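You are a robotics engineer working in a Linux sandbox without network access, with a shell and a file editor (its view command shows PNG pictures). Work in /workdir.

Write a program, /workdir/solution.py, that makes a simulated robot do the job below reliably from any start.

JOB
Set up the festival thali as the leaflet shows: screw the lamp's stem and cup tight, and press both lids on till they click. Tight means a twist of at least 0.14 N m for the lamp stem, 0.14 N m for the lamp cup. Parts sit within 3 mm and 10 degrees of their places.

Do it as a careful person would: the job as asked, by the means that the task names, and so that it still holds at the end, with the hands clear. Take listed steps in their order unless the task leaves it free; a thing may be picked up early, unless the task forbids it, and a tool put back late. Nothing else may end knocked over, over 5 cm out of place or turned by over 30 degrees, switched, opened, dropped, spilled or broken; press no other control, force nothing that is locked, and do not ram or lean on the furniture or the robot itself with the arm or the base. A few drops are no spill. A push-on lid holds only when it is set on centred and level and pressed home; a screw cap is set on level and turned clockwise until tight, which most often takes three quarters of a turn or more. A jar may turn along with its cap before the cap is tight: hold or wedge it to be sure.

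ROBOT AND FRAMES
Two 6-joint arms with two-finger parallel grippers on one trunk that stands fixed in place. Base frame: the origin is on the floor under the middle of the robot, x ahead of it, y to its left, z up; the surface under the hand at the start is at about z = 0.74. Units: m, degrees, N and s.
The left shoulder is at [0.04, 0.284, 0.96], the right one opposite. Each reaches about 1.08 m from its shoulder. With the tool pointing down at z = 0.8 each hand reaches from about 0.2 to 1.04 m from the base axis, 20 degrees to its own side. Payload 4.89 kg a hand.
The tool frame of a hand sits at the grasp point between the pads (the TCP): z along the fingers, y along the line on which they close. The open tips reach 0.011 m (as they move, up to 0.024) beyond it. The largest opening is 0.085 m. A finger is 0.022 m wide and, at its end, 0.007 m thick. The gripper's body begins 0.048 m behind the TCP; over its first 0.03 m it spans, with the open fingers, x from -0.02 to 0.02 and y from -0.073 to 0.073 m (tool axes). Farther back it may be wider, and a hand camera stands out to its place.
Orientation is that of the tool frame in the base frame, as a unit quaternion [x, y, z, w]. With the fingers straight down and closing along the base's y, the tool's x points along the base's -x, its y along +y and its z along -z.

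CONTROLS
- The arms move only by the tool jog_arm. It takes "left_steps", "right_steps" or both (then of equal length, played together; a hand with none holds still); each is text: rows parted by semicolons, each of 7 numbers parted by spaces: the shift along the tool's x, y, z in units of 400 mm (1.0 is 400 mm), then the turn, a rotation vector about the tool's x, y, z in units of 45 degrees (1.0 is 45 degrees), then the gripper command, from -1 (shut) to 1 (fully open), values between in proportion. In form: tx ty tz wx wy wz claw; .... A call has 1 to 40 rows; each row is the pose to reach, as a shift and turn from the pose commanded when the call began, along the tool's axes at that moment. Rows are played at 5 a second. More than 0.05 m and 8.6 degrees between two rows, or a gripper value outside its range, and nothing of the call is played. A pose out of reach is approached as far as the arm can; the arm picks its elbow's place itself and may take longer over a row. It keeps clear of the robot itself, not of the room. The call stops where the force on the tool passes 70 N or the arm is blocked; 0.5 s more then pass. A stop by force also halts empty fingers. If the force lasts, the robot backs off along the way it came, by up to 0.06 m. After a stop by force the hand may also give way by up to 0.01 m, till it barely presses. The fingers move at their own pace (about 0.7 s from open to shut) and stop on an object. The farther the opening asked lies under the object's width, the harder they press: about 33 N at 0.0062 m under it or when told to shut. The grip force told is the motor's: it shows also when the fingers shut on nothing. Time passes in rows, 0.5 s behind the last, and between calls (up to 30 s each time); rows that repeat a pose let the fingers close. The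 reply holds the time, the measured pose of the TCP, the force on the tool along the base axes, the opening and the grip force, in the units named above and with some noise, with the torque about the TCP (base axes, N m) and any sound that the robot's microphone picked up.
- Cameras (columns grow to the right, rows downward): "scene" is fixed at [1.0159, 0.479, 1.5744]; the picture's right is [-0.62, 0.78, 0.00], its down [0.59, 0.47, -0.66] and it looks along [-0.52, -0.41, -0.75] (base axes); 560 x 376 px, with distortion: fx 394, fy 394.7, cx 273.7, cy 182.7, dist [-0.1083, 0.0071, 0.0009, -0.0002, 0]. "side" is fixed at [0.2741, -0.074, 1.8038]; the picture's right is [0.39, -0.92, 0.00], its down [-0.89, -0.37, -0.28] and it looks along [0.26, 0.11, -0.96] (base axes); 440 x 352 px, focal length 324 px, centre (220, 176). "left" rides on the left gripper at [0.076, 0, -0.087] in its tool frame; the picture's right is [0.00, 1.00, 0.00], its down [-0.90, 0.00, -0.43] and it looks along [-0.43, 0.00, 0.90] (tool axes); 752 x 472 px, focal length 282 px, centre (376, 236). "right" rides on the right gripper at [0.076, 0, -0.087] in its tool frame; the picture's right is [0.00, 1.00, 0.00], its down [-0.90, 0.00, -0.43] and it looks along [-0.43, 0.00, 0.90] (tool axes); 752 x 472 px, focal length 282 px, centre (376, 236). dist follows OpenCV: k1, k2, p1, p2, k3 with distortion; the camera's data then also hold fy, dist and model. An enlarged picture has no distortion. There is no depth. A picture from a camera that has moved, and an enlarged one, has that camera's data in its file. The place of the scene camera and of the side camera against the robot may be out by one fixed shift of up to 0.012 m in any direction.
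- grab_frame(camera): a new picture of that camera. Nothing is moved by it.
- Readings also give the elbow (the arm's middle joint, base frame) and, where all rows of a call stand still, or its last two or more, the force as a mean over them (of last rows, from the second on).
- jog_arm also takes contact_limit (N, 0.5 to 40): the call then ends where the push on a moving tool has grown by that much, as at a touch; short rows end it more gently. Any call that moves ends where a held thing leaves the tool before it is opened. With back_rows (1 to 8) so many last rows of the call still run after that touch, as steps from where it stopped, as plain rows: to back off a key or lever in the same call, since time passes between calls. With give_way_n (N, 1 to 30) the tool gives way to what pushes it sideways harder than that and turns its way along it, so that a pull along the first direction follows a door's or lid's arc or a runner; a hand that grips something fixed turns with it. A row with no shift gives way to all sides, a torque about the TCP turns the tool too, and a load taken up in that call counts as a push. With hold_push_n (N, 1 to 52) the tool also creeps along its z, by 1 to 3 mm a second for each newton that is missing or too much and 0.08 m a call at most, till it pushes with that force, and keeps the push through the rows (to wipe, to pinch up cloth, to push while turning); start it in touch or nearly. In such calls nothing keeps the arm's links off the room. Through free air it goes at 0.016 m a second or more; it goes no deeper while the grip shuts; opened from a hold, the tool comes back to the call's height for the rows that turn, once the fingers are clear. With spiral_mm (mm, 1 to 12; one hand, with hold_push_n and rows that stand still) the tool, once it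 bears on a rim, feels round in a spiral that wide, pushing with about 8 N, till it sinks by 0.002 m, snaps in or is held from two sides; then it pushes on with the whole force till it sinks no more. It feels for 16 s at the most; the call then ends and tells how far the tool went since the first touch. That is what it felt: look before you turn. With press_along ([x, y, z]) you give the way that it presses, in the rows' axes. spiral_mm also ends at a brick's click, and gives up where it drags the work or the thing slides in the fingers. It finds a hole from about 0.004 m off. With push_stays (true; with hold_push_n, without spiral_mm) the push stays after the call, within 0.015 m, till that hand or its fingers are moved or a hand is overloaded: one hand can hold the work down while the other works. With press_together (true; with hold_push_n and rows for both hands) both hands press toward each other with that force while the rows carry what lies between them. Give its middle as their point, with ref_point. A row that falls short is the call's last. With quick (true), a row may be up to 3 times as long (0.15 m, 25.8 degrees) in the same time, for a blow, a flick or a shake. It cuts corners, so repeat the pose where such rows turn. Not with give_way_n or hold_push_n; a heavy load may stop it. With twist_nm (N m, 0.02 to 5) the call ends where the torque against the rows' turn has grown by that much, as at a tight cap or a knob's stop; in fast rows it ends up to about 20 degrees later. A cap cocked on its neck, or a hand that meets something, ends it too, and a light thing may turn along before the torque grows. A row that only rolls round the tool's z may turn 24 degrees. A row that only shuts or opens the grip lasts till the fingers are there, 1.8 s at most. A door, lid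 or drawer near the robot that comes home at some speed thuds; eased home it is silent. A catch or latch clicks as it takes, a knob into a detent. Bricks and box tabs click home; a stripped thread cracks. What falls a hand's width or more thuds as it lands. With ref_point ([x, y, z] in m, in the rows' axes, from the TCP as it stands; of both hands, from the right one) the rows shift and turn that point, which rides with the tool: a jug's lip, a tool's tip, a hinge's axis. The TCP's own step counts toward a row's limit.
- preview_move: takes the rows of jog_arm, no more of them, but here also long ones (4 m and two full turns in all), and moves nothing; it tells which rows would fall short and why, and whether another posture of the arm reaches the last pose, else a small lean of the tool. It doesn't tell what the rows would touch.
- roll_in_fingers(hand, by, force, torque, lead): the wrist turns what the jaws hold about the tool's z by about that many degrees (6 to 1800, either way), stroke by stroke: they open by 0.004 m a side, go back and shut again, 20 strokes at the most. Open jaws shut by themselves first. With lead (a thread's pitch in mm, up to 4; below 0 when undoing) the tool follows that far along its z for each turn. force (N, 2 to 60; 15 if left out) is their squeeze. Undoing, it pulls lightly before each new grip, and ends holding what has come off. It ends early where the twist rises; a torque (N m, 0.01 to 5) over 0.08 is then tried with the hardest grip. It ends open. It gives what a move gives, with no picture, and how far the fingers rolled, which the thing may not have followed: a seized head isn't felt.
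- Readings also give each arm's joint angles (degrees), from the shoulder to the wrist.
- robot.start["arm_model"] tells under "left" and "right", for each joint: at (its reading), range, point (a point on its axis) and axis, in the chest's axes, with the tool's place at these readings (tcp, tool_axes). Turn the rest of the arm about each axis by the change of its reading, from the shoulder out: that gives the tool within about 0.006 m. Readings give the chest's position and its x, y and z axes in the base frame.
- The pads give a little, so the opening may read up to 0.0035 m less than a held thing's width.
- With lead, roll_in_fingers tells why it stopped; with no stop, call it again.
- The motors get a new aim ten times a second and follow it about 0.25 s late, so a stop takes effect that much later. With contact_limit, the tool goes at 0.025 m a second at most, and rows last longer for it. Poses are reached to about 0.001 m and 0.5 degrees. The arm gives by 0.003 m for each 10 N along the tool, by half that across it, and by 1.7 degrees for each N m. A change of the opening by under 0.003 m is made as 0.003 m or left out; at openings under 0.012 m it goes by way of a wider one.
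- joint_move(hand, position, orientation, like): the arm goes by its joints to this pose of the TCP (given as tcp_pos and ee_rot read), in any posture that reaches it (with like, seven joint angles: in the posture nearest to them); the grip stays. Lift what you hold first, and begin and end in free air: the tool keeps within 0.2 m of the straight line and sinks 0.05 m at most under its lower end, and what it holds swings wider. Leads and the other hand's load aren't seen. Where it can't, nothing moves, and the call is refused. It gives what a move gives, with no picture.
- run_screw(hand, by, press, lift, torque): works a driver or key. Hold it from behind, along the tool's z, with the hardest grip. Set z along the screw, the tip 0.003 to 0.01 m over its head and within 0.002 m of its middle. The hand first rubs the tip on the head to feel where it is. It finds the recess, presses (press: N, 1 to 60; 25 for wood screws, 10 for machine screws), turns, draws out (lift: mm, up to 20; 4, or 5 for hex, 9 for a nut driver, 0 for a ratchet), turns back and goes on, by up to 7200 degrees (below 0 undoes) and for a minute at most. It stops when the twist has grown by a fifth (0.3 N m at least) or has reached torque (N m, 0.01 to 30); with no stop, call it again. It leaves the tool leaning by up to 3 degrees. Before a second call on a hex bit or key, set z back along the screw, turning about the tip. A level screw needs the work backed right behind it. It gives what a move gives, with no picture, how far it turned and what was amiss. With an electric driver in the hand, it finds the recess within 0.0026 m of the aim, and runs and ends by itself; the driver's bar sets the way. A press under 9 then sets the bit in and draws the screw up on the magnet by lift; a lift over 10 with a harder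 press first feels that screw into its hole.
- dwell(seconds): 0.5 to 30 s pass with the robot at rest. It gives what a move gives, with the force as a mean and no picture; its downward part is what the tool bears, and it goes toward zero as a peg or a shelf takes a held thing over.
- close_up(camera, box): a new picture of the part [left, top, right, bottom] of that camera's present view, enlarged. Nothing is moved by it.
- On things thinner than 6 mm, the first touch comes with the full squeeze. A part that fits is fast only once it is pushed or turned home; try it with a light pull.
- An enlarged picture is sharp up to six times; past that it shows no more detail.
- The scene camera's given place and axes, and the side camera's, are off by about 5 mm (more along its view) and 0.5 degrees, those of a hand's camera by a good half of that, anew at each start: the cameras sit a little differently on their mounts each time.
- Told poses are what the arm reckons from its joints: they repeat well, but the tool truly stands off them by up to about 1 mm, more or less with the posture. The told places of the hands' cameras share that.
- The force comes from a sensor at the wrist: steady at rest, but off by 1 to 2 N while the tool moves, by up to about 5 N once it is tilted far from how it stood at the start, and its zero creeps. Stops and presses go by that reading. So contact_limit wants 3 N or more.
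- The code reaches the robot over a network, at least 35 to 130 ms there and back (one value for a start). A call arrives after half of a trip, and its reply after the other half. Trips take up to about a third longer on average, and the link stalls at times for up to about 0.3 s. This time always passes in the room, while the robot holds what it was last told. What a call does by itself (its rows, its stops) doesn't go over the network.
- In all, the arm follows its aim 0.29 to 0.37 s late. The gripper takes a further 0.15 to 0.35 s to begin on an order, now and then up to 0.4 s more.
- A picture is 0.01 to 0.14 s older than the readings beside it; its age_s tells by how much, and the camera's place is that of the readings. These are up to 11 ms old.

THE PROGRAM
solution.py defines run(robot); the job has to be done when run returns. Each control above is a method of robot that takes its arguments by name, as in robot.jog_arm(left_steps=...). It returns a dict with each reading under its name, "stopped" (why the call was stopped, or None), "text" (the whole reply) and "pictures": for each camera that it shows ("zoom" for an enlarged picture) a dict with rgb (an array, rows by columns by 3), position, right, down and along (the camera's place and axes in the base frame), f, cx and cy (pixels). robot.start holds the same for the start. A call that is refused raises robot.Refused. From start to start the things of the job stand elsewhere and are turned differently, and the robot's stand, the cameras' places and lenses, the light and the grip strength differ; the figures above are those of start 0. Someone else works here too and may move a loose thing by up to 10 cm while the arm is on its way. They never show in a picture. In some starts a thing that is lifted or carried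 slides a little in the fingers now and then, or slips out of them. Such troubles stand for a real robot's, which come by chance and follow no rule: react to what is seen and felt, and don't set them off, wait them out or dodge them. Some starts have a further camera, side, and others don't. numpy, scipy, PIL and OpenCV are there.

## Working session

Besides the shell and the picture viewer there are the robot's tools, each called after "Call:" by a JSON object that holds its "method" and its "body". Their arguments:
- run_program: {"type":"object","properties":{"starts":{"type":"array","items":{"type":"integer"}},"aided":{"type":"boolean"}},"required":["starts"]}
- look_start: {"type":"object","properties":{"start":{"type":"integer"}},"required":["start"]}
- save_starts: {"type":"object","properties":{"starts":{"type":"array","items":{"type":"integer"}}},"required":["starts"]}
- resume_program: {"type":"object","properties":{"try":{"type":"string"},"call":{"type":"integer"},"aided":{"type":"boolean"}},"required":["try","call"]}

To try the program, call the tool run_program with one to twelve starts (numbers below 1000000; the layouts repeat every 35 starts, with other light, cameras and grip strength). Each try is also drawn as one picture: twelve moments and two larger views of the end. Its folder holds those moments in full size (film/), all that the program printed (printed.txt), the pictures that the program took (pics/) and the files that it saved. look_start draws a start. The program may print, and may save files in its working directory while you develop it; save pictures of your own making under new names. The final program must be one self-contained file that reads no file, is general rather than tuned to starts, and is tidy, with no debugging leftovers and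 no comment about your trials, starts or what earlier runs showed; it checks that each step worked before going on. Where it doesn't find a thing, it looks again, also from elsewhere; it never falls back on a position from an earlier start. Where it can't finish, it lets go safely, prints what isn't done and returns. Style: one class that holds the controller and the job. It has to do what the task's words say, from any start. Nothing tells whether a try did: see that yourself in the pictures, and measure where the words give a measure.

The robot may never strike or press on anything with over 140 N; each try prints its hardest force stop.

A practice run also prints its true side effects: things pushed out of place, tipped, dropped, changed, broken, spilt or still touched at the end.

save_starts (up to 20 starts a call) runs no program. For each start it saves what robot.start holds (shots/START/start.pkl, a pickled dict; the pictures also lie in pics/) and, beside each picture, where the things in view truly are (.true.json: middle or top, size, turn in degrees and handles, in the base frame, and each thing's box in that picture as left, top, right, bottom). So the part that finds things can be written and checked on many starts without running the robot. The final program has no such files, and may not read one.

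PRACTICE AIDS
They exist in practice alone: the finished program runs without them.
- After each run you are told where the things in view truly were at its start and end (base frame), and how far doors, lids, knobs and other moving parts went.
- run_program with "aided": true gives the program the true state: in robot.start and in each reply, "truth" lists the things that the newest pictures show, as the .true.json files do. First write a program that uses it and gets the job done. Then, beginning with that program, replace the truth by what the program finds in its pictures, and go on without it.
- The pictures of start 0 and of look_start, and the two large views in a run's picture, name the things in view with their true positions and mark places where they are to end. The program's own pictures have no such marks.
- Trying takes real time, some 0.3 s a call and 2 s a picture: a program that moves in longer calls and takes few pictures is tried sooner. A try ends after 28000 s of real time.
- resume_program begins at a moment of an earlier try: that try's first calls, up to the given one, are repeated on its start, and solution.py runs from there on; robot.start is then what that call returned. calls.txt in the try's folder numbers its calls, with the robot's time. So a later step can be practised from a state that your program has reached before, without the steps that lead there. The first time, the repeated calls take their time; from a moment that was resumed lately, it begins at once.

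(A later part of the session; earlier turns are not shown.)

```bash
cd /workdir && cat src/e_plan.py
```

```text
@lru_cache(maxsize=None)
def hand_cloud(millimetres):
    """Points all over the hand at this opening."""
    cloud = []
    for low, high in hand_boxes(millimetres * MM):
        spacing = 0.006 if high[2] > -0.04 else 0.016
        grid = np.array(list(product(*(np.linspace(a, b, int((b - a) / spacing) + 2) for a, b in zip(low, high)))))
        cloud.append(grid[(np.isclose(grid, low) | np.isclose(grid, high)).any(axis=1)])
    return np.vstack(cloud)


def hand_points(*openings):
    return np.vstack([hand_cloud(round(opening / MM)) for opening in openings])


def grip_at(shape, tips, axes):
    """The grip whose fingertips close on this point, in the part's frame. It is firm if the pads bear
    well inside their edges and the rest of the fingers stays clear."""
    x, y, z = ((np.vstack([shape.wires[:, :3], shape.skin[:, :3]]) - tips) @ axes).T
    passed = (abs(x) < 0.011) & (z < 0)
    pads, core = passed & (z > -0.0375), (abs(x) < 0.008) & (z < -0.0025) & (z > -0.03)
    if not core.any():
        return SimpleNamespace(firm=False)
    width, middle = np.ptp(y[pads]), (y[pads].min() + y[pads].max()) / 2
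    reach = tip_reach(width)
    firm = np.ptp(y[passed]) - np.ptp(y[core]) < 0.0007 and z[abs(x) < 0.022].min() > -0.043 - reach
    return SimpleNamespace(tool=pose_of(tips + axes @ (0, middle, -reach), axes), width=width, firm=firm)


def facings(shape):
    """Turns of the hand about the part's axis that differ; the crown is held along a leaf."""
    return [turn(UP, angle) for angle in ((90, 270) if shape.leaves else (0,))]


@lru_cache(maxsize=None)
def mounting_grips(name):
    """The grips along the part's axis, with their costs."""
    shape, grips = shape_of(name), []
    for facing, higher in product(facings(shape), (0, 1.5)):
        grip = grip_at(shape, (JOB[name].tips + higher) * MM * UP, facing @ DOWN)
        grip.rest, grip.cost = None, 0.4 * higher
        grips.append(grip)
    return grips


@lru_cache(maxsize=None)
def shifting_grips(name):
    """All firm grips, with their costs and the attitude in which each can set the part down: upright
    if the hand can lean that far, else on its side."""
    shape, grips = shape_of(name), []
    tilts = ((0, 0), (10, 1.2), (20, 2.5), (side_tilt(shape), 6))
    for facing, lean in product(facings(shape), range(-160, 161, 10)):
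        axes = facing @ turn((0, 1, 0), lean) @ DOWN
        for height, depth, aside in product(np.arange(0.003, shape.height, 0.003), (3, 6, 9), (-4, 0, 4)):
            grip = grip_at(shape, height * UP + axes @ (aside * MM, 0, depth * MM), axes)
            for tilt, penalty in tilts if grip.firm else ():
                grip.rest = turn(axes[:, 1], -np.sign(lean) * tilt)
                hand = apply(grip.tool, hand_points(grip.width, grip.width + 0.012))
                clear = (hand @ grip.rest[2]).min() > (shape.cloud @ grip.rest[2]).min() + 0.003
                if clear and abs(abs(lean) - tilt) <= MOST_LEAN:
                    grip.cost = penalty + ((abs(lean) - tilt) / 50) ** 2 + 0.1 * (9 - depth) + 0.06 * abs(aside)
                    grip.cost += 25 * abs(height - shape.middle[2]) + 0.5 * (grip.width < 0.012)
                    grips.append(grip)
                    break
    return grips


def side_tilt(shape):
    """The tilt at which the part lies on its side: on the longest line that bridges its flank."""
    hull = cv2.convexHull(np.float32(shape.outline))[:, 0]
    bridges = [(length(step), abs(bearing(step))) for step in np.roll(hull, -1, axis=0) - hull if step[1] > 0]
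    return max(bridge for bridge in bridges if 60 < bridge[1] < 120)[1]


def spins(shape):
    """The turns about its axis that leave the part as it is."""
    return np.array([pose_of(axes=turn(UP, angle)) for angle in range(0, 360, 72 if shape.leaves else 15)])


def view_pose(mount, point, yaw, elevation, distance, above=5):
    """The tool pose whose camera sees the point from this side, so many degrees above its middle."""
    sight = turn(UP, yaw) @ turn((0, 1, 0), elevation) @ (1, 0, 0)
    pitch = angle_between(mount[:3, 2], UP) + elevation - above - 90
    axes = turn(UP, yaw) @ turn((0, 1, 0), pitch) @ DOWN
    return pose_of(point - distance * sight - axes @ mount[:3, 3], axes)


# ------------------------------------------------------------------------------------ the arms

SIDES, OTHER = {"left": 1, "right": -1}, {"left": "right", "right": "left"}
FULL_OPENING, MOST_LEAN, MOST_TWIST, LINK_RADIUS = 0.085, 62, 168, 0.062
BALL = unit(np.array([way for way in product((-1, 0, 1), repeat=3) if any(way)], float))


def tool_of(readings, hand):
    return pose_of(readings[f"{hand}_tcp_pos"], Rotation.from_quat(readings[f"{hand}_ee_rot"]).as_matrix())


def camera_of(picture):
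    axes = np.column_stack([picture["right"], picture["down"], picture["along"]])
    return pose_of(picture["position"], Rotation.from_matrix(axes).as_matrix())


def arm_of(start, hand):
    """The measures of an arm and the state that goes with it."""
    model, wide = start["arm_model"][hand], start["pictures"][hand]
    chest = pose_of(start["chest position"], np.transpose(start["chest axes"]))
    base, _, _, elbow, wrist, bend, _, tcp = apply(chest, [*model["point"], model["tcp"]])
    _, across, _, _, _, bend_axis, roll_axis = model["axis"] @ chest[:3, :3].T
    return SimpleNamespace(
        base=base, upper=length(np.cross(elbow - base, across)), fore=length(wrist - elbow),
        aside=(bend - base) @ across, link=abs((tcp - bend) @ bend_axis), hand=abs((tcp - bend) @ roll_axis),
        mount=inverse(tool_of(start, hand)) @ camera_of(wide), fault=np.eye(4), board_colour=None,
        f=wide["f"], size=np.array(wide["rgb"].shape[1::-1]), opening=FULL_OPENING)


def posture(arm, tool):
    """How the arm stands for a tool pose: whether it reaches it with ease, the twist of its last joint,
    and points all over its forearm and wrist."""
    roll = tool[:3, 3] - arm.hand * tool[:3, 2]
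    out = max(length((roll - arm.base)[:2]), 0.2)
    across = heading(bearing(roll - arm.base) - np.degrees(np.arcsin(arm.aside / out)) + 90)
    link = np.cross(tool[:3, 2], across)
    twist = np.degrees(np.arctan2(link @ tool[:3, 1], -link @ tool[:3, 0]))
    bend = roll - arm.link * unit(link)
    wrist = bend - arm.aside * across
    span = length(wrist - arm.base)
    cosine = np.clip((arm.upper ** 2 + span ** 2 - arm.fore ** 2) / (2 * arm.upper * span), -1, 1)
    way = unit(wrist - arm.base)
    elbow = arm.base + arm.upper * (cosine * way + np.sqrt(1 - cosine ** 2) * np.cross(way, across))
    middles = np.vstack([np.linspace(elbow, wrist, 8)[2:], np.linspace(wrist, bend, 3)[1:], roll])
    easy = out > 0.2 and 0.17 < span < arm.upper + arm.fore - 0.012 and length(link) > 0.4
    return SimpleNamespace(easy=easy and abs(twist) < MOST_TWIST + 3, twist=twist,
                           links=(middles[:, None] + LINK_RADIUS * BALL).reshape(-1, 3))


def reaches(arm, spot):
    """Whether the arm can work at a spot from straight above."""
    return posture(arm, pose_of(spot + 0.14 * UP, turn(UP, bearing(spot - arm.base)) @ DOWN)).easy


def way_between(arm, start, goal, pace, vias=()):
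    """Poses up to the goal, at most a pace apart. The wrist takes the way round that its range allows."""
    lean = Rotation.from_matrix(swing(start[:3, 2], goal[:3, 2]))
    roll = bearing((lean.as_matrix() @ start[:3, :3]).T @ goal[:3, 0])
    twist = posture(arm, goal).twist - posture(arm, start).twist
    roll = twist + nearest_zero(roll - twist, 360)
    corners = np.array([start[:3, 3], *vias, goal[:3, 3]])
    along = np.cumsum([0, *np.linalg.norm(np.diff(corners, axis=0), axis=1) + 1e-9])
    count = int(max(along[-1] / pace, (np.degrees(lean.magnitude()) + abs(roll)) / 7.5)) + 1
    shares = np.arange(1, count + 1)[:, None] / count
    places = np.hstack([np.interp(shares * along[-1], along, column) for column in corners.T])
    axes = (Rotation.from_rotvec(shares * lean.as_rotvec()).as_matrix() @ start[:3, :3]
            @ Rotation.from_rotvec(shares * roll * UP, degrees=True).as_matrix())
    return [pose_of(*pair) for pair in zip(places, axes)]


def overlap(arm, relief, tool, points):
    """By how much the tool would have to rise for its points and the arm to clear the relief."""
    stand = posture(arm, tool)
    points = np.vstack([apply(tool, points), stand.links])
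    return float(np.max(relief(points) - points[:, 2])) if stand.easy else np.inf


def heights_needed(arm, relief, poses, points):
    """For each pose of a way, the height at which the tool clears the relief. An arm that begins in
    an awkward posture may leave it."""
    for number, pose in enumerate(poses):
        height = pose[2, 3] + overlap(arm, relief, pose, points)
        yield height if height < CEILING or number > 2 else poses[0][2, 3] + 0.03


def stretches(poses):
    return np.linalg.norm(np.diff(np.array(poses)[:, :3, 3], axis=0), axis=1)


def at_least(pose, height):
    return shifted(pose, max(0, height - pose[2, 3]) * UP)
```

```bash
cd /workdir && sed -n 1,450p src/f_class.py
```

```text
def rough_relief(ground, clouds, corner, margin):
    """A function that gives the height of ground and things under points, with a margin round the
    things. Outside the work area, whose near right corner is given, it rises like a wall."""
    cell, size = 0.002, np.array([700, 760])

    def cells(points):
        return tuple(np.clip((points[:, :2] - corner) / cell + 1, 0, size + 1).astype(int).T)

    def widened(heights, by):
        return cv2.dilate(heights, cv2.getStructuringElement(cv2.MORPH_ELLIPSE, (2 * round(by / cell) + 1,) * 2))

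    things = np.zeros(size + 2, np.float32)
    for cloud in clouds:
        np.maximum.at(things, cells(cloud), cloud[:, 2])
    level = np.float32(ground(corner + (np.indices(size).reshape(2, -1).T + 0.5) * cell)).reshape(size)
    heights = np.maximum(widened(level, margin / 2) + margin / 2, widened(things[1:-1, 1:-1], margin) + margin)
    heights = np.pad(heights, 1, constant_values=9)
    return lambda points: heights[cells(points)]


# ------------------------------------------------------------------------------ the controller

TABLE_HEIGHT, CEILING = 0.74, 1.3
# The table's near right and far left corner, from the board's middle. A wall stands at its right end.
TABLE_CORNERS = np.array([(-0.203, -0.703), (0.42, 0.6)])
OVERVIEWS = [(0.58, 0.05, 1.14), (0.48, 0.15, 1.16), (0.66, -0.05, 1.16)]
# Views of the plate that calibrate a hand's camera: yaw from the arm's direction, elevation, distance.
CALIBRATION = [(-70, 56, 0.3), (0, 74, 0.3), (70, 56, 0.3), (75, 68, 0.18), (-75, 68, 0.18)]
# Shifts of a hand's lookout, ahead and outward, for when a part is not found.
LOOKOUTS = [(0, 0), (0.13, 0.07), (-0.1, -0.08), (0.1, -0.12), (-0.08, 0.1)]
FAST, CARRY, SLOW, CREEP = 0.04, 0.025, 0.004, 0.001
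PLATE_SUPPORT, CERTAIN, ATTEMPTS = 0.3, 9, 8


class Thali:
    """The controller and the job. One hand works at a time while the other waits aside."""

    def __init__(self, robot):
        self.robot, self.readings = robot, robot.start
        self.arms = {hand: arm_of(robot.start, hand) for hand in SIDES}
        self.hand = "left"
        self.plate = self.board = self.easel = None
        self.plate_lost = False
        self.elbow_room = -TABLE_CORNERS[0, 1]  # How far to the right of the board's middle the arm may go.
        self.loose = {}  # Poses of the parts that stand about.
        self.seated = {}  # Poses, in the plate's frame, of the parts that were seen to be home.
        self.evidence = {}  # How well each loose part was recognised.
        self.fixed = set()  # Parts that were felt to be tight or heard to click.
        self.load = None  # What the working hand holds.
        self.upset = False  # Whether the plate has to be looked over.
        self.task, self.sounds = "preparing", ""
        self.attempt = 0  # How often the present step has failed.
        self.random = np.random.default_rng(0)

    # ---------------------------------------------------------------------------------- the job

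    def run(self):
        try:
            self.prepare()
            for _ in range(4 * len(JOB)):
                if self.upset or self.undone():
                    self.persist(self.advance)
        except Exception as trouble:
            print(f"Giving up: {trouble}")
        self.withdraw()
        print(f"Not done: {', '.join(self.undone())}." if self.undone() else "The thali is set up.")

    def persist(self, step, *arguments):
        """Does a step, and after a trouble lets go safely and tries anew."""
        for self.attempt in range(ATTEMPTS):
            try:
                if self.plate_lost:
                    self.find_plate()
                return step(*arguments)
            except Exception as trouble:
                print(f"{self.task}: {trouble}")
                self.let_go_safely()
        raise RuntimeError(f"{ATTEMPTS} attempts failed")

    def advance(self):
        """Installs the next part. After a part has fallen, and after the last, looks over the plate."""
        if self.upset:
            self.audit()
        if self.undone():
            self.install(self.undone()[0])
            self.upset = not self.undone()

    def prepare(self):
        """Calibrates both cameras and finds the plate, the board, the leaflet's easel and the parts."""
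        for self.hand in SIDES:
            self.glide(at_least(self.tool(), 1.15))
        self.glide(pose_of((0.4, -0.38, 1.15), DOWN))
        self.hand = "left"
        self.persist(self.find_plate)
        self.hand, self.board, views = "right", pose_of(self.plate[:3, 3] - PLATE_FLOOR * UP), []
        for hand in SIDES:
            self.use(hand)
            self.persist(self.calibrate)
            self.travel(self.lookout())
            views.append(self.look())
        self.find_furniture(views)
        for hand in SIDES:
            self.persist(self.survey, hand)

    def install(self, name):
        """Brings a part home, wherever and however it lies."""
        self.task = name
        self.locate(name)
        self.take_upright(name)
        if length((self.tool() - self.plate)[:2, 3]) < PLATE_RADIUS:
            self.sight_plate([self.look()])
        if not self.load_may_be_fast():
            self.fixed.discard(name)
            self.seat()
        if JOB[name].fixing == "screw":
            self.screw()
        elif JOB[name].fixing == "press":
            self.press()
        self.let_go()
        self.confirm(name)

    def take_upright(self, name):
        """Takes a part along its axis with a hand that reaches its place. A part that lies, or that
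        this hand cannot get at, is first stood elsewhere."""
        stuck = False
        for _ in range(6):
            mounter, spot = self.mounter(name), self.loose[name][:3, 3]
            if not stuck and self.works_at(mounter, spot):
                self.use(mounter)
            self.inspect(name)
            upright = self.pick(name, mounting_grips(name))
            if upright and self.hand == self.mounter(name):
                return
            if upright or self.pick(name, shifting_grips(name)):
                self.set_aside()
                stuck = False
            elif stuck or not self.works_at(OTHER[self.hand], spot):
                raise RuntimeError("no grip is clear")
            else:
                self.use(OTHER[self.hand])
                stuck = True
        raise RuntimeError("it does not stay upright")

    def confirm(self, name):
        """Looks whether a part is home. If it is not, it counts as loose again."""
        self.task, home = name, self.home(name)
        views = self.two_views(apply(home, shape_of(name).middle), 0.095)
        self.sight_plate(views)
        seen = self.sight_at_home(views, name)
        self.seated.pop(name, None)
        self.loose.pop(name, None)
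        if not seen.sure:
            self.upset = True
            raise RuntimeError("it is not seen at its place")
        if not self.is_home(name, seen.pose) or JOB[name].fixing in ("screw", "press") and name not in self.fixed:
            self.loose[name], self.evidence[name] = seen.pose, CERTAIN
            raise RuntimeError("it is not home")
        self.seated[name] = inverse(self.plate) @ seen.pose

    def audit(self):
        """Looks over the whole plate, and closely at any part that does not show where it was left. A
        part that is covered is vouched for by the part on it."""
        self.task = "looking over the plate"
        views = self.two_views(self.plate[:3, 3] + 0.03 * UP, 0.125, 0.27)
        self.sight_plate(views)
        for name in reversed(JOB):
            if name in self.seated and (shape_of(name).leaves or not self.is_covered(name)):
                pose = self.plate @ self.seated[name]
                seen = follow(views, shape_of(name), [pose], 0.002, self.blockers(pose[:3, 3], name))
                if not (seen.sure and self.is_home(name, seen.pose)):
                    self.confirm(name)
        self.upset = False

    def let_go_safely(self):
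        """Sets down what the hand holds, frees the fingers and rises."""
        for way in (self.take_back, self.take_back, self.put_down_here):
            try:
                if self.load and not self.load_may_be_fast():
                    way()
            except Exception as trouble:
                print(f"setting down: {trouble}")
        try:
            self.let_go()
        except Exception as trouble:
            print(f"letting go: {trouble}")

    def withdraw(self):
        try:
            self.stand_by()
        except Exception as trouble:
            print(f"withdrawing: {trouble}")

    # -------------------------------------------------------------------------- what is known

    def home(self, name, yaw=LEAF_BEARING):
        job = JOB[name]
        return self.plate @ pose_of(SEAT_CIRCLE * heading(job.place) + job.foot * MM * UP, turn(UP, yaw))

    def undone(self):
        return [name for name in JOB if name not in self.seated]

    def is_covered(self, name):
        foot = (self.plate @ self.seated[name])[:3, 3]
        return any(pose[2, 3] > foot[2] + 0.002 for _, pose in self.blockers(foot, name, within=0.02))

    def is_home(self, name, pose):
        """Whether a part that is seen like this is home. The tilt of a flat part shows only roughly."""
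        shape, miss = shape_of(name), inverse(self.home(name)) @ pose
        offset = apply(miss, shape.middle) - shape.middle
        askew = abs(nearest_zero(bearing(miss[:3, 0]), 72)) if shape.leaves else 0
        return (length(offset[:2]) < 0.0024 and -0.0035 < offset[2] < 0.0024 and askew < 7
                and tilt_of(miss) < (9 if shape.height < 0.016 else 5))

    def load_may_be_fast(self):
        """Whether the held part stands on its thread or its pot, so that it must not be lifted."""
        job, miss = JOB[self.load.name], inverse(self.home(self.load.name)) @ self.tool() @ self.load.pose
        return (job.fixing in ("screw", "press") and length(miss[:2, 3]) < 0.005 and tilt_of(miss) < 8
                and miss[2, 3] < job.short * MM + 0.002)

    def things(self, *without):
        """The names and poses of the known parts."""
        poses = {**self.loose, **{name: self.plate @ pose for name, pose in self.seated.items()}}
        return {name: pose for name, pose in poses.items() if name not in without}

    def blockers(self, point, *without, within=0.12):
        return [(shape_of(name), pose) for name, pose in self.things(*without).items()
                if length((pose[:3, 3] - point)[:2]) < within]

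    def ground(self, points):
        """The height of table, board or plate under points."""
        on_board = (abs((points[:, :2] - self.board[:2, 3]) @ self.board[:2, :2]) < BOARD_SIZE[:2] / 2).all(axis=1)
        out = np.linalg.norm(points[:, :2] - self.plate[:2, 3], axis=1)
        dish = np.interp(out, (0.124, 0.136), (PLATE_FLOOR, PLATE_RIM))
        top = self.plate[2, 3] - PLATE_FLOOR
        return top + np.where(out < PLATE_RADIUS, dish, np.where(on_board, 0, -BOARD_SIZE[2]))

    def grounded(self, name, pose):
        return shifted(pose, -gap(shape_of(name), pose, self.ground) * UP)

    def on_table(self, point):
        offset = (point - self.board[:3, 3])[:2]
        return bool((offset > TABLE_CORNERS[0]).all() and (offset < TABLE_CORNERS[1]).all())

    def relief(self, margin, *without):
        clouds = [apply(pose, shape_of(name).cloud) for name, pose in self.things(*without).items()]
        if self.easel is not None:
            clouds.append(apply(self.easel, easel_cloud()))
        return rough_relief(self.ground, clouds, self.board[:2, 3] - (0.9, self.elbow_room), margin)

    def lookout(self, ahead=0, outward=0):
        middle = self.board[:3, 3]
        return pose_of((middle[0] - 0.05 + ahead, middle[1] + SIDES[self.hand] * (0.38 + outward), 1.17), DOWN)

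    def hand_for(self, point):
        return "left" if point[1] > self.board[1, 3] else "right"

    def works_at(self, hand, spot):
        """Whether a hand reaches a spot without straying far to the other's side."""
        return reaches(self.arms[hand], spot) and SIDES[hand] * (self.board[1, 3] - spot[1]) < 0.28

    def mounter(self, name):
        """The hand that is to mount a part: the working one, unless only the other reaches its place."""
        place = self.home(name)[:3, 3]
        return min(SIDES, key=lambda hand: (not reaches(self.arms[hand], place), hand != self.hand))

    def use(self, hand):
        if hand != self.hand:
            self.stand_by()
            self.hand = hand

    def stand_by(self):
        """Takes the working hand out of the other's way."""
        if self.board is not None:
            self.travel(pose_of((0.36, self.board[1, 3] + SIDES[self.hand] * 0.5, 1.15), DOWN))

    def chance(self, count=None):
        """Costs by chance, which make each new attempt differ more from the first."""
        return 0.25 * self.attempt * self.random.random(count)

    # ----------------------------------------------------------------------------------- looking

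    def look(self, point=None, radius=None):
        """A view from the working hand: the whole picture, or a close-up of a ball round a point."""
        arm = self.arm
        if point is None:
            picture = self.robot.grab_frame(camera=self.hand)["pictures"][self.hand]
        else:
            whole = SimpleNamespace(camera=self.tool() @ arm.mount @ arm.fault, f=arm.f, centre=arm.size / 2)
            pixels = np.clip(project(whole, point + radius * BALL), 0, arm.size)
            box = [int(value) for value in (*pixels.min(axis=0), *pixels.max(axis=0))]
            picture = self.robot.close_up(camera=self.hand, box=box)["pictures"]["zoom"]
        rgb = np.float32(picture["rgb"])
        return SimpleNamespace(rgb=rgb, f=picture["f"], centre=np.array([picture["cx"], picture["cy"]]) - 0.5,
                               inside=np.pad(np.ones_like(rgb[6:, 6:, 0]), 3), paints=None,
                               camera=camera_of(picture) @ arm.fault, board_colour=arm.board_colour,
                               tool=self.tool(), opening=self.read("gripper_width"))

    def two_views(self, point, radius, distance=0.2):
        """Close-ups of a point from two sides."""
        relief, hand, options = self.relief(0.015), hand_points(FULL_OPENING), []
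        for yaw, elevation, far in product(range(-150, 151, 25), (65, 52, 40), (0, 0.05, 0.1)):
            tool = view_pose(self.arm.mount, point, yaw, elevation, distance + far)
            if overlap(self.arm, relief, tool, hand) < 0:
                cost = (posture(self.arm, tool).twist / 120) ** 2 + (65 - elevation) / 30 + 10 * far
                options.append((cost + self.chance(), tool, unit(point - (tool @ self.arm.mount)[:3, 3])))
        pairs = [(a[0] + b[0] + max(0, 34 - angle_between(a[2], b[2])) / 5, a[1], b[1])
                 for a, b in combinations(sorted(options, key=lambda option: option[0])[:30], 2)]
        if not pairs:
            raise RuntimeError("there is no clear place to look from")
        views, start = [], self.tool()
        for tool in sorted(min(pairs, key=lambda pair: pair[0])[1:], key=lambda pose: length(pose - start)):
            self.arm.opening = FULL_OPENING
            self.travel(tool)
            views.append(self.look(point, radius))
        return views[::-1]

    def find_plate(self):
        """Searches the table for the plate, from high above."""
        for place in OVERVIEWS:
            if self.plate is None:
                self.glide(pose_of(place, DOWN))
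            else:
                self.travel(pose_of(place, DOWN))
            middle = reddest_disc(self.look(), TABLE_HEIGHT + BOARD_SIZE[2] + PLATE_FLOOR)
            view = self.look(middle, 0.16)
            yaw = 0 if self.plate is None else bearing(self.plate[:3, 0])
            plate, support = fit_plate([view], pose_of(middle, turn(UP, yaw)), np.arange(-30, 30, 1.5), 0.02, ANY_WAY)
            if support > PLATE_SUPPORT:
                plate = stud_toward_gap(view, plate) if self.plate is None else plate
                self.plate = pose_of(plate[:3, 3], turn(UP, bearing(plate[:3, 0])))
                self.plate_lost = False
                return
        raise RuntimeError("the plate is not found")

    def sight_plate(self, views):
        """Brings the plate's pose up to date."""
        blockers = self.blockers(self.plate[:3, 3], within=0.2)
        if self.load:
            blockers.append((shape_of(self.load.name), self.tool() @ self.load.pose))
        plate, support = fit_plate(views, self.plate, np.arange(-9, 9.1, 1.5), 0.018, blockers=blockers)
        self.plate_lost = support < PLATE_SUPPORT
        if self.plate_lost:
            raise RuntimeError("the plate is not where it was")
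        self.plate = plate

    def calibrate(self):
        """Finds how the working hand's camera truly sits, from views of the plate."""
        self.arm.fault = np.eye(4)
        if self.attempt:
            self.find_plate()
        views, plates = [], []
        for yaw, elevation, distance in CALIBRATION:
            yaw += bearing(self.plate[:3, 3] - self.arm.base)
            self.travel(view_pose(self.arm.mount, self.plate[:3, 3], yaw, elevation, distance, above=12))
            view = self.look(self.plate[:3, 3], 0.14)
            plate, support = fit_plate([view], self.plate, (-1.5, 0, 1.5), 0.016, ANY_WAY)
            if support > PLATE_SUPPORT:
                views.append(view)
                plates.append(plate)
        if len(views) < 4:
            raise RuntimeError("the plate is not seen clearly")
        self.arm.fault, self.plate, disagreement = solve_mount(views, plates)
        if disagreement > 0.003:
            raise RuntimeError("the views of the plate disagree")

    def find_furniture(self, views):
        """Finds board and easel, and the board's colour for each camera, in the views from the lookouts."""
        for view in views:
            view.rgb = cv2.GaussianBlur(view.rgb, (0, 0), 0.6)
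            with_edges(view, 0.0018)
        guess = pose_of(self.plate[:3, 3] - PLATE_FLOOR * UP)
        self.board = fit_outline(views, board_outline(), guess, 0.05, range(-5, 6))[0]
        self.easel = fit_outline(views, easel_outline(), shifted(guess, (0.32, 0, -BOARD_SIZE[2])), 0.11,
                                 range(-24, 25, 2))[0]
        for (hand, side), view in zip(SIDES.items(), views):
            spots = np.array(list(product(np.linspace(-0.14, 0.14, 15), side * np.linspace(0.15, 0.38, 12), [0])))
            colours = sample(view.rgb, project(view, apply(self.board, spots)))
            self.arms[hand].board_colour = np.median(colours, axis=0)

    def survey(self, hand, shift=(0, 0)):
        """Looks over a hand's side: forgets the parts that are gone, and names what stands out. Gives
        the spots where something did."""
        self.use(hand)
        self.arm.opening = FULL_OPENING
        self.travel(self.lookout(*shift))
        view = self.look()
        for name, pose in list(self.loose.items()):
            paint, area = paint_support([view], shape_of(name), pose, self.blockers(pose[:3, 3], name))
            if self.hand_for(pose[:3, 3]) == hand and area > 1e-4 and paint < 0.1:
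                del self.loose[name]
        covers = [apply(self.plate, PLATE_RADIUS * heading(np.arange(0, 360, 5)) + 0.006 * UP),
                  apply(self.easel, easel_cloud()[::7])]
        covers += [apply(pose, shape_of(name).cloud) for name, pose in self.things().items()]
        spots = [ray_to_level(view, pixel, self.board[2, 3] + 0.012) for pixel in stand_outs(view, covers)]
        spots = [spot for spot in spots if self.on_table(spot) and in_sight(view, spot[None])[0]
                 and SIDES[hand] * (spot[1] - self.board[1, 3]) > -0.03][:14]
        if len(self.things()) < len(JOB):
            self.identify(spots)
        return spots

    def identify(self, spots):
        """Tries the parts at these spots. A sighting replaces a weaker one of the same part."""
        known = {name: self.evidence[name] if name in self.loose else 0 for name in self.undone()}
        sightings = []
        for spot in spots:
            view = self.look(spot, 0.064)
            sightings += [(name, recognise([view], shape_of(name), spot, self.ground, 0.014, self.blockers(spot)))
                          for name in known if known[name] < CERTAIN and paint_share(view, shape_of(name), spot) > 0.12]
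        for name, sighting in sorted(sightings, key=lambda pair: -pair[1].evidence):
            if sighting.evidence > known[name] and self.is_credible(name, sighting):
                self.loose[name] = sighting.pose
                known[name] = self.evidence[name] = sighting.evidence

    def is_credible(self, name, sighting):
        """Whether a sighting is good enough, and not of some other known part."""
        middle = apply(sighting.pose, shape_of(name).middle)
        return sighting.sure and sighting.paint > 0.1 and self.on_table(middle) and all(
            length(apply(pose, shape_of(other).middle) - middle) > 0.024 for other, pose in self.things(name).items())

    def sight_at_home(self, views, name):
        """The likeliest sighting of a part at its place, be it seated or askew."""
        shape, home = shape_of(name), self.home(name)
        blockers = self.blockers(home[:3, 3], name)
        seen = follow(views, shape, [home], 0.006, blockers)
        askew = recognise(views, shape, apply(home, shape.middle), lambda points: points[:, 2] * 0 + home[2, 3],
                          0.02, blockers)
        return seen if seen.sure and askew.evidence < seen.evidence + 0.3 else askew

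    def adopt(self, name, sightings):
        """Takes the best of these sightings for a lost part, if any is good."""
        best = max(sightings, key=lambda sighting: sighting.evidence * sighting.sure, default=None)
        if best and best.sure and best.evidence > 0.4:
            self.loose[name], self.evidence[name] = best.pose, best.evidence

    def search_plate(self, name):
        """Looks for a part that may have fallen on the plate."""
        shape, middle = shape_of(name), self.plate[:3, 3] + 0.015 * UP
        views = self.two_views(middle, 0.17, 0.3)
        self.sight_plate(views)
        grid = product(np.linspace(-0.15, 0.15, 11), repeat=2)
        spots = [middle + (x, y, 0) for x, y in grid if np.hypot(x, y) < 0.16]
        shares = [max(paint_share(view, shape, spot) for view in views) for spot in spots]
        sightings = [recognise(views, shape, spot, self.ground, 0.018, self.blockers(spot))
                     for spot, share in zip(spots, shares) if share > 0.08]
        credible = [seen for seen in sightings if self.is_credible(name, seen)]
        self.adopt(name, [self.sight_at_home(views, name), *credible])
        sightings.sort(key=lambda seen: -seen.evidence)
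        self.search_closely(name, [apply(seen.pose, shape.middle) for seen in sightings[:2] if seen.evidence > -0.3])
```

```bash
cd /workdir && sed -n 450,900p src/f_class.py
```

```text
        self.search_closely(name, [apply(seen.pose, shape.middle) for seen in sightings[:2] if seen.evidence > -0.3])

    def search_closely(self, name, spots):
        """Looks from near by at spots where something shows that could not be named."""
        for spot in spots:
            if name not in self.loose and not self.blockers(spot, within=0.02):
                views = self.two_views(spot, 0.07)
                seen = recognise(views, shape_of(name), spot, self.ground, 0.02, self.blockers(spot))
                if self.is_credible(name, seen):
                    self.adopt(name, [seen])

    def locate(self, name):
        """Finds a part and makes the hand on its side the working one."""
        first = self.hand_for(self.loose[name][:3, 3]) if name in self.loose else self.hand
        shifts = np.roll(LOOKOUTS, -(self.attempt // 2), axis=0)
        for number, (shift, hand) in enumerate(product(shifts, sorted(SIDES, key=lambda hand: hand != first))):
            spots = self.survey(hand, shift)
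            if name not in self.loose and number in (1, 7):
                self.search_plate(name)
            if name not in self.loose and number in (4, 5):
                self.search_closely(name, spots[:4])
            if name in self.loose:
                return self.use(self.hand_for(self.loose[name][:3, 3]))
        raise RuntimeError("it is not found")

    def inspect(self, name):
        """Measures a loose part closely."""
        shape = shape_of(name)
        middle = apply(self.loose[name], shape.middle)
        views = self.two_views(middle, 0.062)
        seen = recognise(views, shape, middle, self.ground, 0.016, self.blockers(middle, name))
        if not seen.sure:
            seen = follow(views, shape, [self.loose[name]], 0.004, self.blockers(middle, name))
        if not seen.sure:
            del self.loose[name]
            raise RuntimeError("it is not where it was")
        self.loose[name] = right_way_round(views, shape, seen.pose, self.loose[name]) if shape.wick else seen.pose
        self.evidence[name] = CERTAIN

    def sight_load(self):
        """Measures how the part sits in the fingers, and tells whether it could. One camera judges
        range poorly, so the first measure, whose range is known, corrects the later ones."""
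        load, shape = self.load, shape_of(self.load.name)
        pose = self.tool() @ load.pose
        view = self.look(apply(pose, shape.middle), 0.05)
        guesses = [turned(pose, turn(view.tool[:3, 1], angle), view.tool[:3, 3] + 0.012 * view.tool[:3, 2])
                   for angle in (0, -7, 7, -14, 14, -22, 22, -30, 30)]
        seen = follow([view], shape, [*guesses, shifted(pose, -0.012 * UP)], 0.008, self.blockers(pose[:3, 3]))
        middle = apply(seen.pose, shape.middle)
        sight = unit(middle - view.camera[:3, 3])
        if load.bias is None:
            load.bias = seen.sure * np.clip((apply(pose, shape.middle) - middle) @ sight, -0.002, 0.002)
        if seen.sure:
            load.pose = inverse(view.tool) @ shifted(seen.pose, load.bias * sight)
        return seen.sure

    # ---------------------------------------------------------------------------------- handling

    def plan_grip(self, name, grips):
        """The best of these grips that is clear: the grip, its tool pose, and the pose and the opening to
        come in from."""
        shape, pose = shape_of(name), self.loose[name]
        if not shape.leaves:
            pose = pose_of(pose[:3, 3], turn(UP, bearing(pose[:3, 2])) @ turn((0, 1, 0), tilt_of(pose)))
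        options, turns = [], pose @ spins(shape)
        for grip in grips:
            tools = turns @ grip.tool
            leans, slopes = np.degrees(np.arccos(np.clip(-tools[:, 2, 2], -1, 1))), abs(tools[:, 2, 1])
            costs = grip.cost + (leans / 50) ** 2 + 2 * slopes + (tools[:, 0, 0] + 1) / 5 + self.chance(len(tools))
            options += [(costs[k], grip, tools[k]) for k in np.flatnonzero(leans < MOST_LEAN)]
        tight, snug = (self.relief(margin, name, *carriers(name, self.seated)) for margin in (0.0012, 0.003))
        roomy, whole, best = self.relief(0.01, name), self.relief(0.008), (np.inf, None)
        for cost, grip, tool in sorted(options, key=lambda option: option[0]):
            if cost > best[0]:
                break
            way = [shifted(tool, -back * tool[:3, 2]) for back in (0, *np.arange(0.02, 0.095, 0.01))]
            for relief, spare, penalty in ((tight, 0.005, 5), (snug, 0.009, 0.6), (snug, 0.018, 0)):
                opening = min(grip.width + spare, FULL_OPENING)
                hand = hand_points(grip.width, opening)
                if any(overlap(self.arm, relief, step, hand) > 0 for step in way[:-2]):
                    break
                clear = [step for step in way[1:] if overlap(self.arm, whole, step, hand_points(opening)) < 0]
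                if clear:
                    penalty += 0.8 * (overlap(self.arm, roomy, shifted(tool, 0.005 * UP), hand) > 0)
                    best = min(best, (cost + penalty, (grip, tool, clear[0], opening)), key=lambda pair: pair[0])
        return best[1]

    def pick(self, name, grips):
        """Closes the fingers on a loose part. Tells whether any of the grips was clear."""
        plan = self.plan_grip(name, grips)
        if plan is None:
            return False
        shape, pose = shape_of(name), self.loose[name]
        grip, tool, before, opening = plan
        self.arm.opening = opening
        self.travel(before)
        self.glide(before, exact=True)
        middle = apply(pose, shape.middle)
        seen = follow([self.look(middle, 0.055)], shape, [pose], 0.003, self.blockers(middle, name))
        if not seen.sure or length(apply(seen.pose, shape.middle) - middle) > 0.004:
            raise RuntimeError("it has moved")
        if self.move(way_between(self.arm, self.tool(), tool, SLOW), contact_limit=5):
            raise RuntimeError("the fingers met something")
        self.glide(tool, exact=True)
        self.close(name, grip.width)
        self.sounds = ""
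        self.load = SimpleNamespace(name=name, pose=inverse(self.tool()) @ self.loose.pop(name), bias=None, grip=grip,
                                    width=self.read("gripper_width"), force=self.read("finger_force"))
        self.sight_load()
        return True

    def close(self, name, width):
        """Closes the jaws on a part, softly where it calls for that, and checks that it is there."""
        squeeze = JOB[name].squeeze * MM
        for _ in range(5):
            if squeeze < 0.005:
                self.grip(width - squeeze + 0.006)
            self.grip(width - squeeze)
            if squeeze > 0.005 or self.read("finger_force") > 2.4:
                break
            squeeze += 0.0005
        if abs(self.read("gripper_width") - width) > 0.004 or self.read("finger_force") < 1.5:
            self.grip(max(width, self.read("gripper_width")) + 0.007)
            raise RuntimeError("the jaws do not feel it")

    def let_go(self):
        """Opens the jaws and draws the hand back."""
        load, self.load = self.load, None
        if self.read("finger_force") > 1:
            spare = 0.003 if load and JOB[load.name].fixing == "ease" else 0.009
            self.grip(max(self.arm.opening + 0.004, self.read("gripper_width") + spare))
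        if load:
            self.loose[load.name] = self.tool() @ load.pose
        tool = self.tool()
        hand = apply(tool, hand_points(self.read("gripper_width")))
        if self.board is not None and (self.relief(0.015)(hand) > hand[:, 2]).any():
            self.move(way_between(self.arm, tool, shifted(tool, -0.015 * tool[:3, 2]), SLOW))
            self.glide(shifted(tool, -0.05 * tool[:3, 2]), CARRY)

    def plan_release(self, targets, *without):
        """Of these poses for the held part, each with a cost, the best that leaves the hand room."""
        tight, roomy = self.relief(0.003, *without), self.relief(0.01, *without)
        hand, to_tool = hand_points(self.load.width, self.load.width + 0.009), inverse(self.load.pose)
        best = (np.inf, None)
        for cost, target in sorted(targets, key=lambda pair: pair[0]):
            if cost > best[0]:
                break
            tool = target @ to_tool
            way = [shifted(tool, -back * tool[:3, 2]) for back in (0, 0.025, 0.05)] + [shifted(tool, 0.05 * UP)]
            if all(overlap(self.arm, tight, step, hand) < 0 for step in way):
                cost += (posture(self.arm, tool).twist / 150) ** 2 + self.chance()
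                cost += overlap(self.arm, roomy, shifted(tool, 0.005 * UP), hand) > 0
                best = min(best, (cost, target), key=lambda pair: pair[0])
        if best[1] is None:
            raise RuntimeError("there is no room for the hand")
        return best[1]

    def attitude_to_rest(self):
        """The held part's attitude for setting down, turned as the hand needs it."""
        grip, held = self.load.grip, self.load.pose[:3, :3]
        planned = inverse(grip.tool)[:3, :3]
        twin = swing(planned[:, 2], held[:, 2]) @ planned
        return (np.eye(3) if grip.rest is None else grip.rest) @ twin.T @ held

    def set_aside(self):
        """Sets the held part down on a free, flat spot that the hand which is to mount it reaches."""
        shape, start, mounter = shape_of(self.load.name), self.tool(), self.mounter(self.load.name)
        attitude = self.attitude_to_rest()
        others = [apply(pose, shape_of(name).cloud)[:, :2] for name, pose in self.things().items()]
        others = np.vstack(others + [apply(self.plate, PLATE_RADIUS * heading(np.arange(0, 360, 3)))[:, :2]])
        grid = product(np.linspace(-0.12, 0.12, 13), SIDES[self.hand] * np.linspace(0.06, 0.36, 16), [0])
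        spots = apply(self.board, np.array(list(grid)))
        rooms = cdist(spots[:, :2], others).min(axis=1) - shape.radius
        targets = []
        for spot, room in zip(spots, rooms):
            if room > 0.012 and length((spot - self.plate[:3, 3])[:2]) > PLATE_RADIUS and self.works_at(mounter, spot):
                cost = 30 * max(0, 0.05 - room) + 2 * length((spot - start[:3, 3])[:2])
                pose = self.grounded(self.load.name, pose_of(spot - attitude @ shape.middle, attitude))
                pose = shifted(pose, 0.003 * UP)
                targets += [(cost, turned(pose, turn(UP, yaw), spot)) for yaw in range(0, 360, 30)]
        target = self.plan_release(targets)
        self.carry(shifted(target, 0.012 * UP) @ inverse(self.load.pose))
        self.sight_load()
        pose = self.tool() @ self.load.pose
        lean = swing(pose[:3, 2], target[:3, 2])
        if angle_between(pose[:3, 2], target[:3, 2]) < 20:
            self.glide(turned(self.tool(), lean, pose[:3, 3]), SLOW)
        self.put_down_here()

    def take_back(self):
        """Lifts the held part, measures it anew, as it may have slid in the fingers, and sets it aside."""
        self.glide(shifted(self.tool(), 0.015 * UP), SLOW)
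        self.sight_load()
        self.set_aside()

    def put_down_here(self):
        """Lowers the held part till it touches, and lets go."""
        name, start = self.load.name, self.tool()
        height = gap(shape_of(name), start @ self.load.pose, self.ground)
        if height < 0.012 or not self.feel(shifted(start, (0.008 - height) * UP), SLOW):
            self.feel(shifted(start, -(height + 0.003) * UP), CREEP)
        self.let_go()
        self.loose[name] = self.grounded(name, self.loose[name])

    def seat(self):
        """Carries the held part to its place and lowers it till it sits."""
        load, job, shape = self.load, JOB[self.load.name], shape_of(self.load.name)
        stack = carriers(load.name, self.seated)
        mouth = max([RING_HEIGHT, *((self.seated[name][2, 3] + shape_of(name).height) for name in stack)])
        hover = max(mouth - job.foot * MM, 0.009) + 0.01
        homes = self.home(load.name) @ spins(shape)
        if job.on and shape_of(job.on).leaves:
            across = bearing(inverse(load.pose)[:3, 1])
            leaf = bearing(self.seated[job.on][:3, 0])
            homes = [self.home(load.name, leaf + yaw - across) for yaw in range(0, 360, 36)]
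        target = self.plan_release([(0, shifted(home, job.short * MM * UP)) for home in homes], *stack)
        yaw = bearing((inverse(self.plate) @ target)[:3, 0])

        def goal(above):
            home = self.home(load.name, yaw)
            if job.on:
                home[:2, 3] = (self.plate @ self.seated[job.on])[:2, 3]
            return shifted(home, (job.short * MM + above) * UP) @ inverse(load.pose)

        self.carry(goal(hover))
        for _ in range(3):
            if not self.sight_load():
                raise RuntimeError("it is not seen clearly in the fingers")
            self.sight_plate([self.look()])
            self.check_grip()
            self.glide(goal(hover - 0.004), SLOW, exact=True)
            if self.lower(goal(0)):
                return
            self.glide(goal(hover), SLOW)
        raise RuntimeError("it does not go in")

    def check_grip(self):
        """A part that has slid far in the fingers has to be taken anew."""
        tips = apply(inverse(self.load.pose), (0, 0, tip_reach(self.load.width)))
        deeper = JOB[self.load.name].tips * MM - tips[2]
        if deeper > 0.002 or angle_between(self.load.pose[:3, 2], -UP) > 8 or length(tips[:2]) > 0.007:
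            raise RuntimeError("it has slid in the fingers")

    def lower(self, goal):
        """Lowers the held part by feel. Tells whether it came down as far as the goal."""
        if JOB[self.load.name].fixing == "ease":
            self.feel(goal, CREEP, limit=3)
        else:
            self.feel(shifted(goal, -0.003 * UP), CREEP)
            if self.tool()[2, 3] - goal[2, 3] > 0.002:
                self.jog([np.zeros(6)] * 3, hold_push_n=8, spiral_mm=3)
        return self.tool()[2, 3] - goal[2, 3] < 0.002

    def press(self):
        """Presses the held lid on, harder and harder, till it clicks."""
        name = self.load.name
        for force in (2, 12, 20, 28, 36, 44, 52):
            self.jog([np.zeros(6)] * 8, hold_push_n=force)
            if "snap" in self.sounds or "click" in self.sounds:
                self.fixed.add(name)
            if name in self.fixed:
                break
        self.jog([np.zeros(6)] * 8, hold_push_n=2)
        if name not in self.fixed:
            self.set_aside()
            raise RuntimeError("it does not click")

    def screw(self):
        """Turns the held part clockwise, stroke by stroke, till it is tight."""
        load, self.load = self.load, None
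        foot = self.loose[load.name] = self.tool() @ load.pose
        place = foot[:3, 3] + (JOB[load.name].tips * MM + tip_reach(load.grip.width)) * UP
        zeros = []
        for _ in range(9):
            self.grip(load.width + 0.014)
            start = pose_of(place, DOWN)
            start = start @ pose_of(axes=turn(UP, -MOST_TWIST - posture(self.arm, start).twist))
            self.roll(-MOST_TWIST - self.twist(), 23)
            self.glide(start, exact=True)
            zeros.append(self.torque())
            self.close(load.name, load.grip.width)
            if self.roll(2 * MOST_TWIST - 40, 12, THREAD_PITCH, twist_nm=0.1) and self.tighten(np.mean(zeros)):
                self.fixed.add(load.name)
                return
            place[2] -= THREAD_PITCH * (self.twist() + MOST_TWIST) / 360
        load.pose = inverse(self.tool()) @ self.loose.pop(load.name)
        self.load = load
        self.set_aside()
        raise RuntimeError("the thread does not take")

    def tighten(self, zero):
        """Turns on in small steps, and at last bears down to hold the plate. Tells whether the torque
        shows the part to be tight."""
        torques = []
        for step in range(12):
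            self.roll(3, 3, **({"hold_push_n": 10} if step > 6 else {}))
            torques.append(self.torque() - zero)
            if step and not 0.04 < np.mean(torques[-2:]) < GOOD_TORQUE:
                break
        return np.mean(torques[-2:]) > LEAST_TORQUE + 0.025

    # ------------------------------------------------------------------------------------ moving

    @property
    def arm(self):
        return self.arms[self.hand]

    def read(self, name):
        return self.readings[f"{self.hand}_{name}"]

    def tool(self):
        return tool_of(self.readings, self.hand)

    def twist(self):
        return posture(self.arm, self.tool()).twist

    def torque(self):
        """The torque against a clockwise turn, as the mean of the last reading and a new one."""
        last = self.read("ft_torque")[2]
        self.readings = self.robot.dwell(seconds=0.5)
        return (last + self.read("ft_torque")[2]) / 2

    def jog(self, rows, **options):
        """Plays rows of shifts and turns along the tool's axes. Tells why they were stopped, if they were."""
        claw = 2 * np.clip(self.arm.opening / FULL_OPENING, 0, 1) - 1
        steps = "; ".join(" ".join(f"{value:.5f}" for value in (*row[:3] / 0.4, *row[3:] / 45, claw)) for row in rows)
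        self.readings = self.robot.jog_arm(**{f"{self.hand}_steps": steps}, **options)
        self.sounds += self.readings["text"].partition("heard")[2]
        load = self.load
        if load and (self.read("gripper_width") < load.width - 0.005 or self.read("finger_force") < 0.3 * load.force):
            self.loose[load.name] = self.grounded(load.name, self.tool() @ load.pose)
            self.load, self.upset = None, True
            self.grip(load.width + 0.009)
            raise RuntimeError("it slipped out of the fingers")
        return self.readings["stopped"]

    def grip(self, opening):
        self.arm.opening = opening
        self.jog([np.zeros(6)] * 3)

    def roll(self, degrees, pace, pitch=0.0, **options):
        """Turns the tool about its own axis, following a thread of this pitch."""
        angles = np.linspace(0, degrees, int(abs(degrees) / pace) + 2)[1:]
        rows = [np.array([0, 0, pitch * angle / 360, 0, 0, angle]) for angle in [*angles, degrees]]
        return self.jog(rows, **options)

    def move(self, poses, chunk=22, **options):
        """Takes the tool through poses, one row each and a chunk of them in a call."""
        for first in range(0, len(poses), chunk):
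            steps = inverse(self.tool()) @ np.array(poses[first:first + chunk])
            rows = np.hstack([steps[:, :3, 3], Rotation.from_matrix(steps[:, :3, :3]).as_rotvec(degrees=True)])
            stopped = self.jog([*rows, rows[-1]], **options)
            if stopped:
                return stopped
        return None

    def feel(self, goal, pace, limit=4):
        """Goes straight toward the goal till it touches something. Tells whether it did."""
        return bool(self.move(way_between(self.arm, self.tool(), goal, pace), contact_limit=limit))

    def follow_way(self, poses, **options):
        """Goes through the poses. An arm that is blocked goes back a little and keeps off the wall."""
        start = self.tool()
        stopped = self.move(poses, **options)
        if stopped and "blocked" in stopped:
            self.elbow_room -= 0.015
            passed = [start, *poses][:np.argmin([length(pose - self.tool()) for pose in poses]) + 1]
            self.move(way_between(self.arm, self.tool(), passed[-2:][0], CARRY))
        miss = inverse(poses[-1]) @ self.tool()
        if stopped or length(miss[:3, 3]) > 0.008 or tilt_of(miss) > 4:
            raise RuntimeError(stopped or "the arm fell short")

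    def glide(self, goal, pace=FAST, exact=False):
        """Goes straight to the goal."""
        if not exact or length((goal - self.tool())[:3, 3]) > 0.0003 or length(goal - self.tool()) > 0.005:
            self.follow_way(way_between(self.arm, self.tool(), goal, pace))
        for _ in range(2 * exact):
            if length((goal - self.tool())[:3, 3]) > 0.0003:
                self.follow_way([goal])

    def detours(self, goal):
        """Lists of points by which the way to the goal may lead: none, one on the board, or round the plate."""
        start, entry = self.tool(), bearing((goal - self.plate)[:2, 3])
        grid = product((-0.12, -0.04, 0.04, 0.12), np.linspace(-0.36, 0.36, 9), [0])
        routes = [[]] + [[spot] for spot in apply(self.board, list(grid))]
        routes += [self.plate[:3, 3] + 0.175 * heading(entry + step * np.arange(count, -1, -1))
                   for step, count in product((-35, 35), range(5 * bool(self.load)))]
        return [[np.append(spot[:2], (start[2, 3] + goal[2, 3]) / 2) for spot in route] for route in routes]

    def travel(self, goal):
        """Takes the empty hand to the goal, over everything in the way and no higher than that takes."""
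        start, relief, best = self.tool(), self.relief(0.018), (np.inf, None, None)
        points = hand_points(self.read("gripper_width"), self.arm.opening)
        for vias in self.detours(goal):
            poses = [start, *way_between(self.arm, start, goal, 0.015, vias)]
            toll, level = 0.2 * stretches(poses).sum() + 0.005 * len(vias), min(start[2, 3], goal[2, 3])
            for height in heights_needed(self.arm, relief, poses, points):
                level = max(level, height)
                if level + toll > best[0]:
                    break
            best = min(best, (level + toll, level, vias), key=lambda option: option[0])
        _, level, vias = best
        if level is None or level > CEILING:
            raise RuntimeError("there is no clear way")
        corners = [start, at_least(start, level), at_least(goal, level), goal]
        vias = [np.append(via[:2], (corners[1][2, 3] + corners[2][2, 3]) / 2) for via in vias]
        legs = [way_between(self.arm, a, b, FAST, through)
                for a, b, through in zip(corners, corners[1:], ((), vias, ())) if length(a - b) > 1e-4]
        if legs:
            self.follow_way([pose for leg in legs for pose in (*leg, leg[-1])][:-1])

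    def carry(self, goal):
        """Takes the load to the goal: slowly, low, and if it can neither over the plate nor along the
        table's edge."""
        start, relief, options = self.tool(), self.relief(0.014), []
        points = np.vstack([hand_points(self.load.width), apply(self.load.pose, shape_of(self.load.name).cloud)])
        for vias in self.detours(goal):
            poses = np.array([start, *way_between(self.arm, start, goal, 0.015, vias)])
            needs = np.array([*heights_needed(self.arm, relief, poses, points)]) + 0.008
            needs[[0, -1]] = np.maximum(needs[[0, -1]], poses[[0, -1], 2, 3])
            apart = abs(np.subtract.outer(*[np.arange(len(poses))] * 2))
            poses[:, 2, 3] = np.max(needs - 0.012 * np.maximum(apart - 1, 0), axis=1)
            if poses[:, 2, 3].max() < CEILING:
                foot = (poses @ self.load.pose)[1:, :3, 3] - self.plate[:3, 3]
                risk = 0.05 + foot[:, 2] + 0.12 * (np.hypot(*foot.T[:2]) < PLATE_RADIUS) + 0.15 * (foot[:, 0] < -0.16)
                options.append((risk @ stretches(poses), poses))
        if not options:
            raise RuntimeError("there is no clear way")
        poses = min(options, key=lambda option: option[0])[1]
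        rise, descent = way_between(self.arm, start, poses[0], 0.015), way_between(self.arm, poses[-1], goal, 0.015)
        limit = 5 + angle_between(start[:3, 2], goal[:3, 2]) / 10
        self.follow_way([*rise, *poses[1:], *descent], chunk=5, contact_limit=limit)


def carriers(name, seated):
    """The seated parts under a part's place."""
    below = JOB[name].on
    return [below, *carriers(below, seated)] if below in seated else []


def run(robot):
    Thali(robot).run()
```

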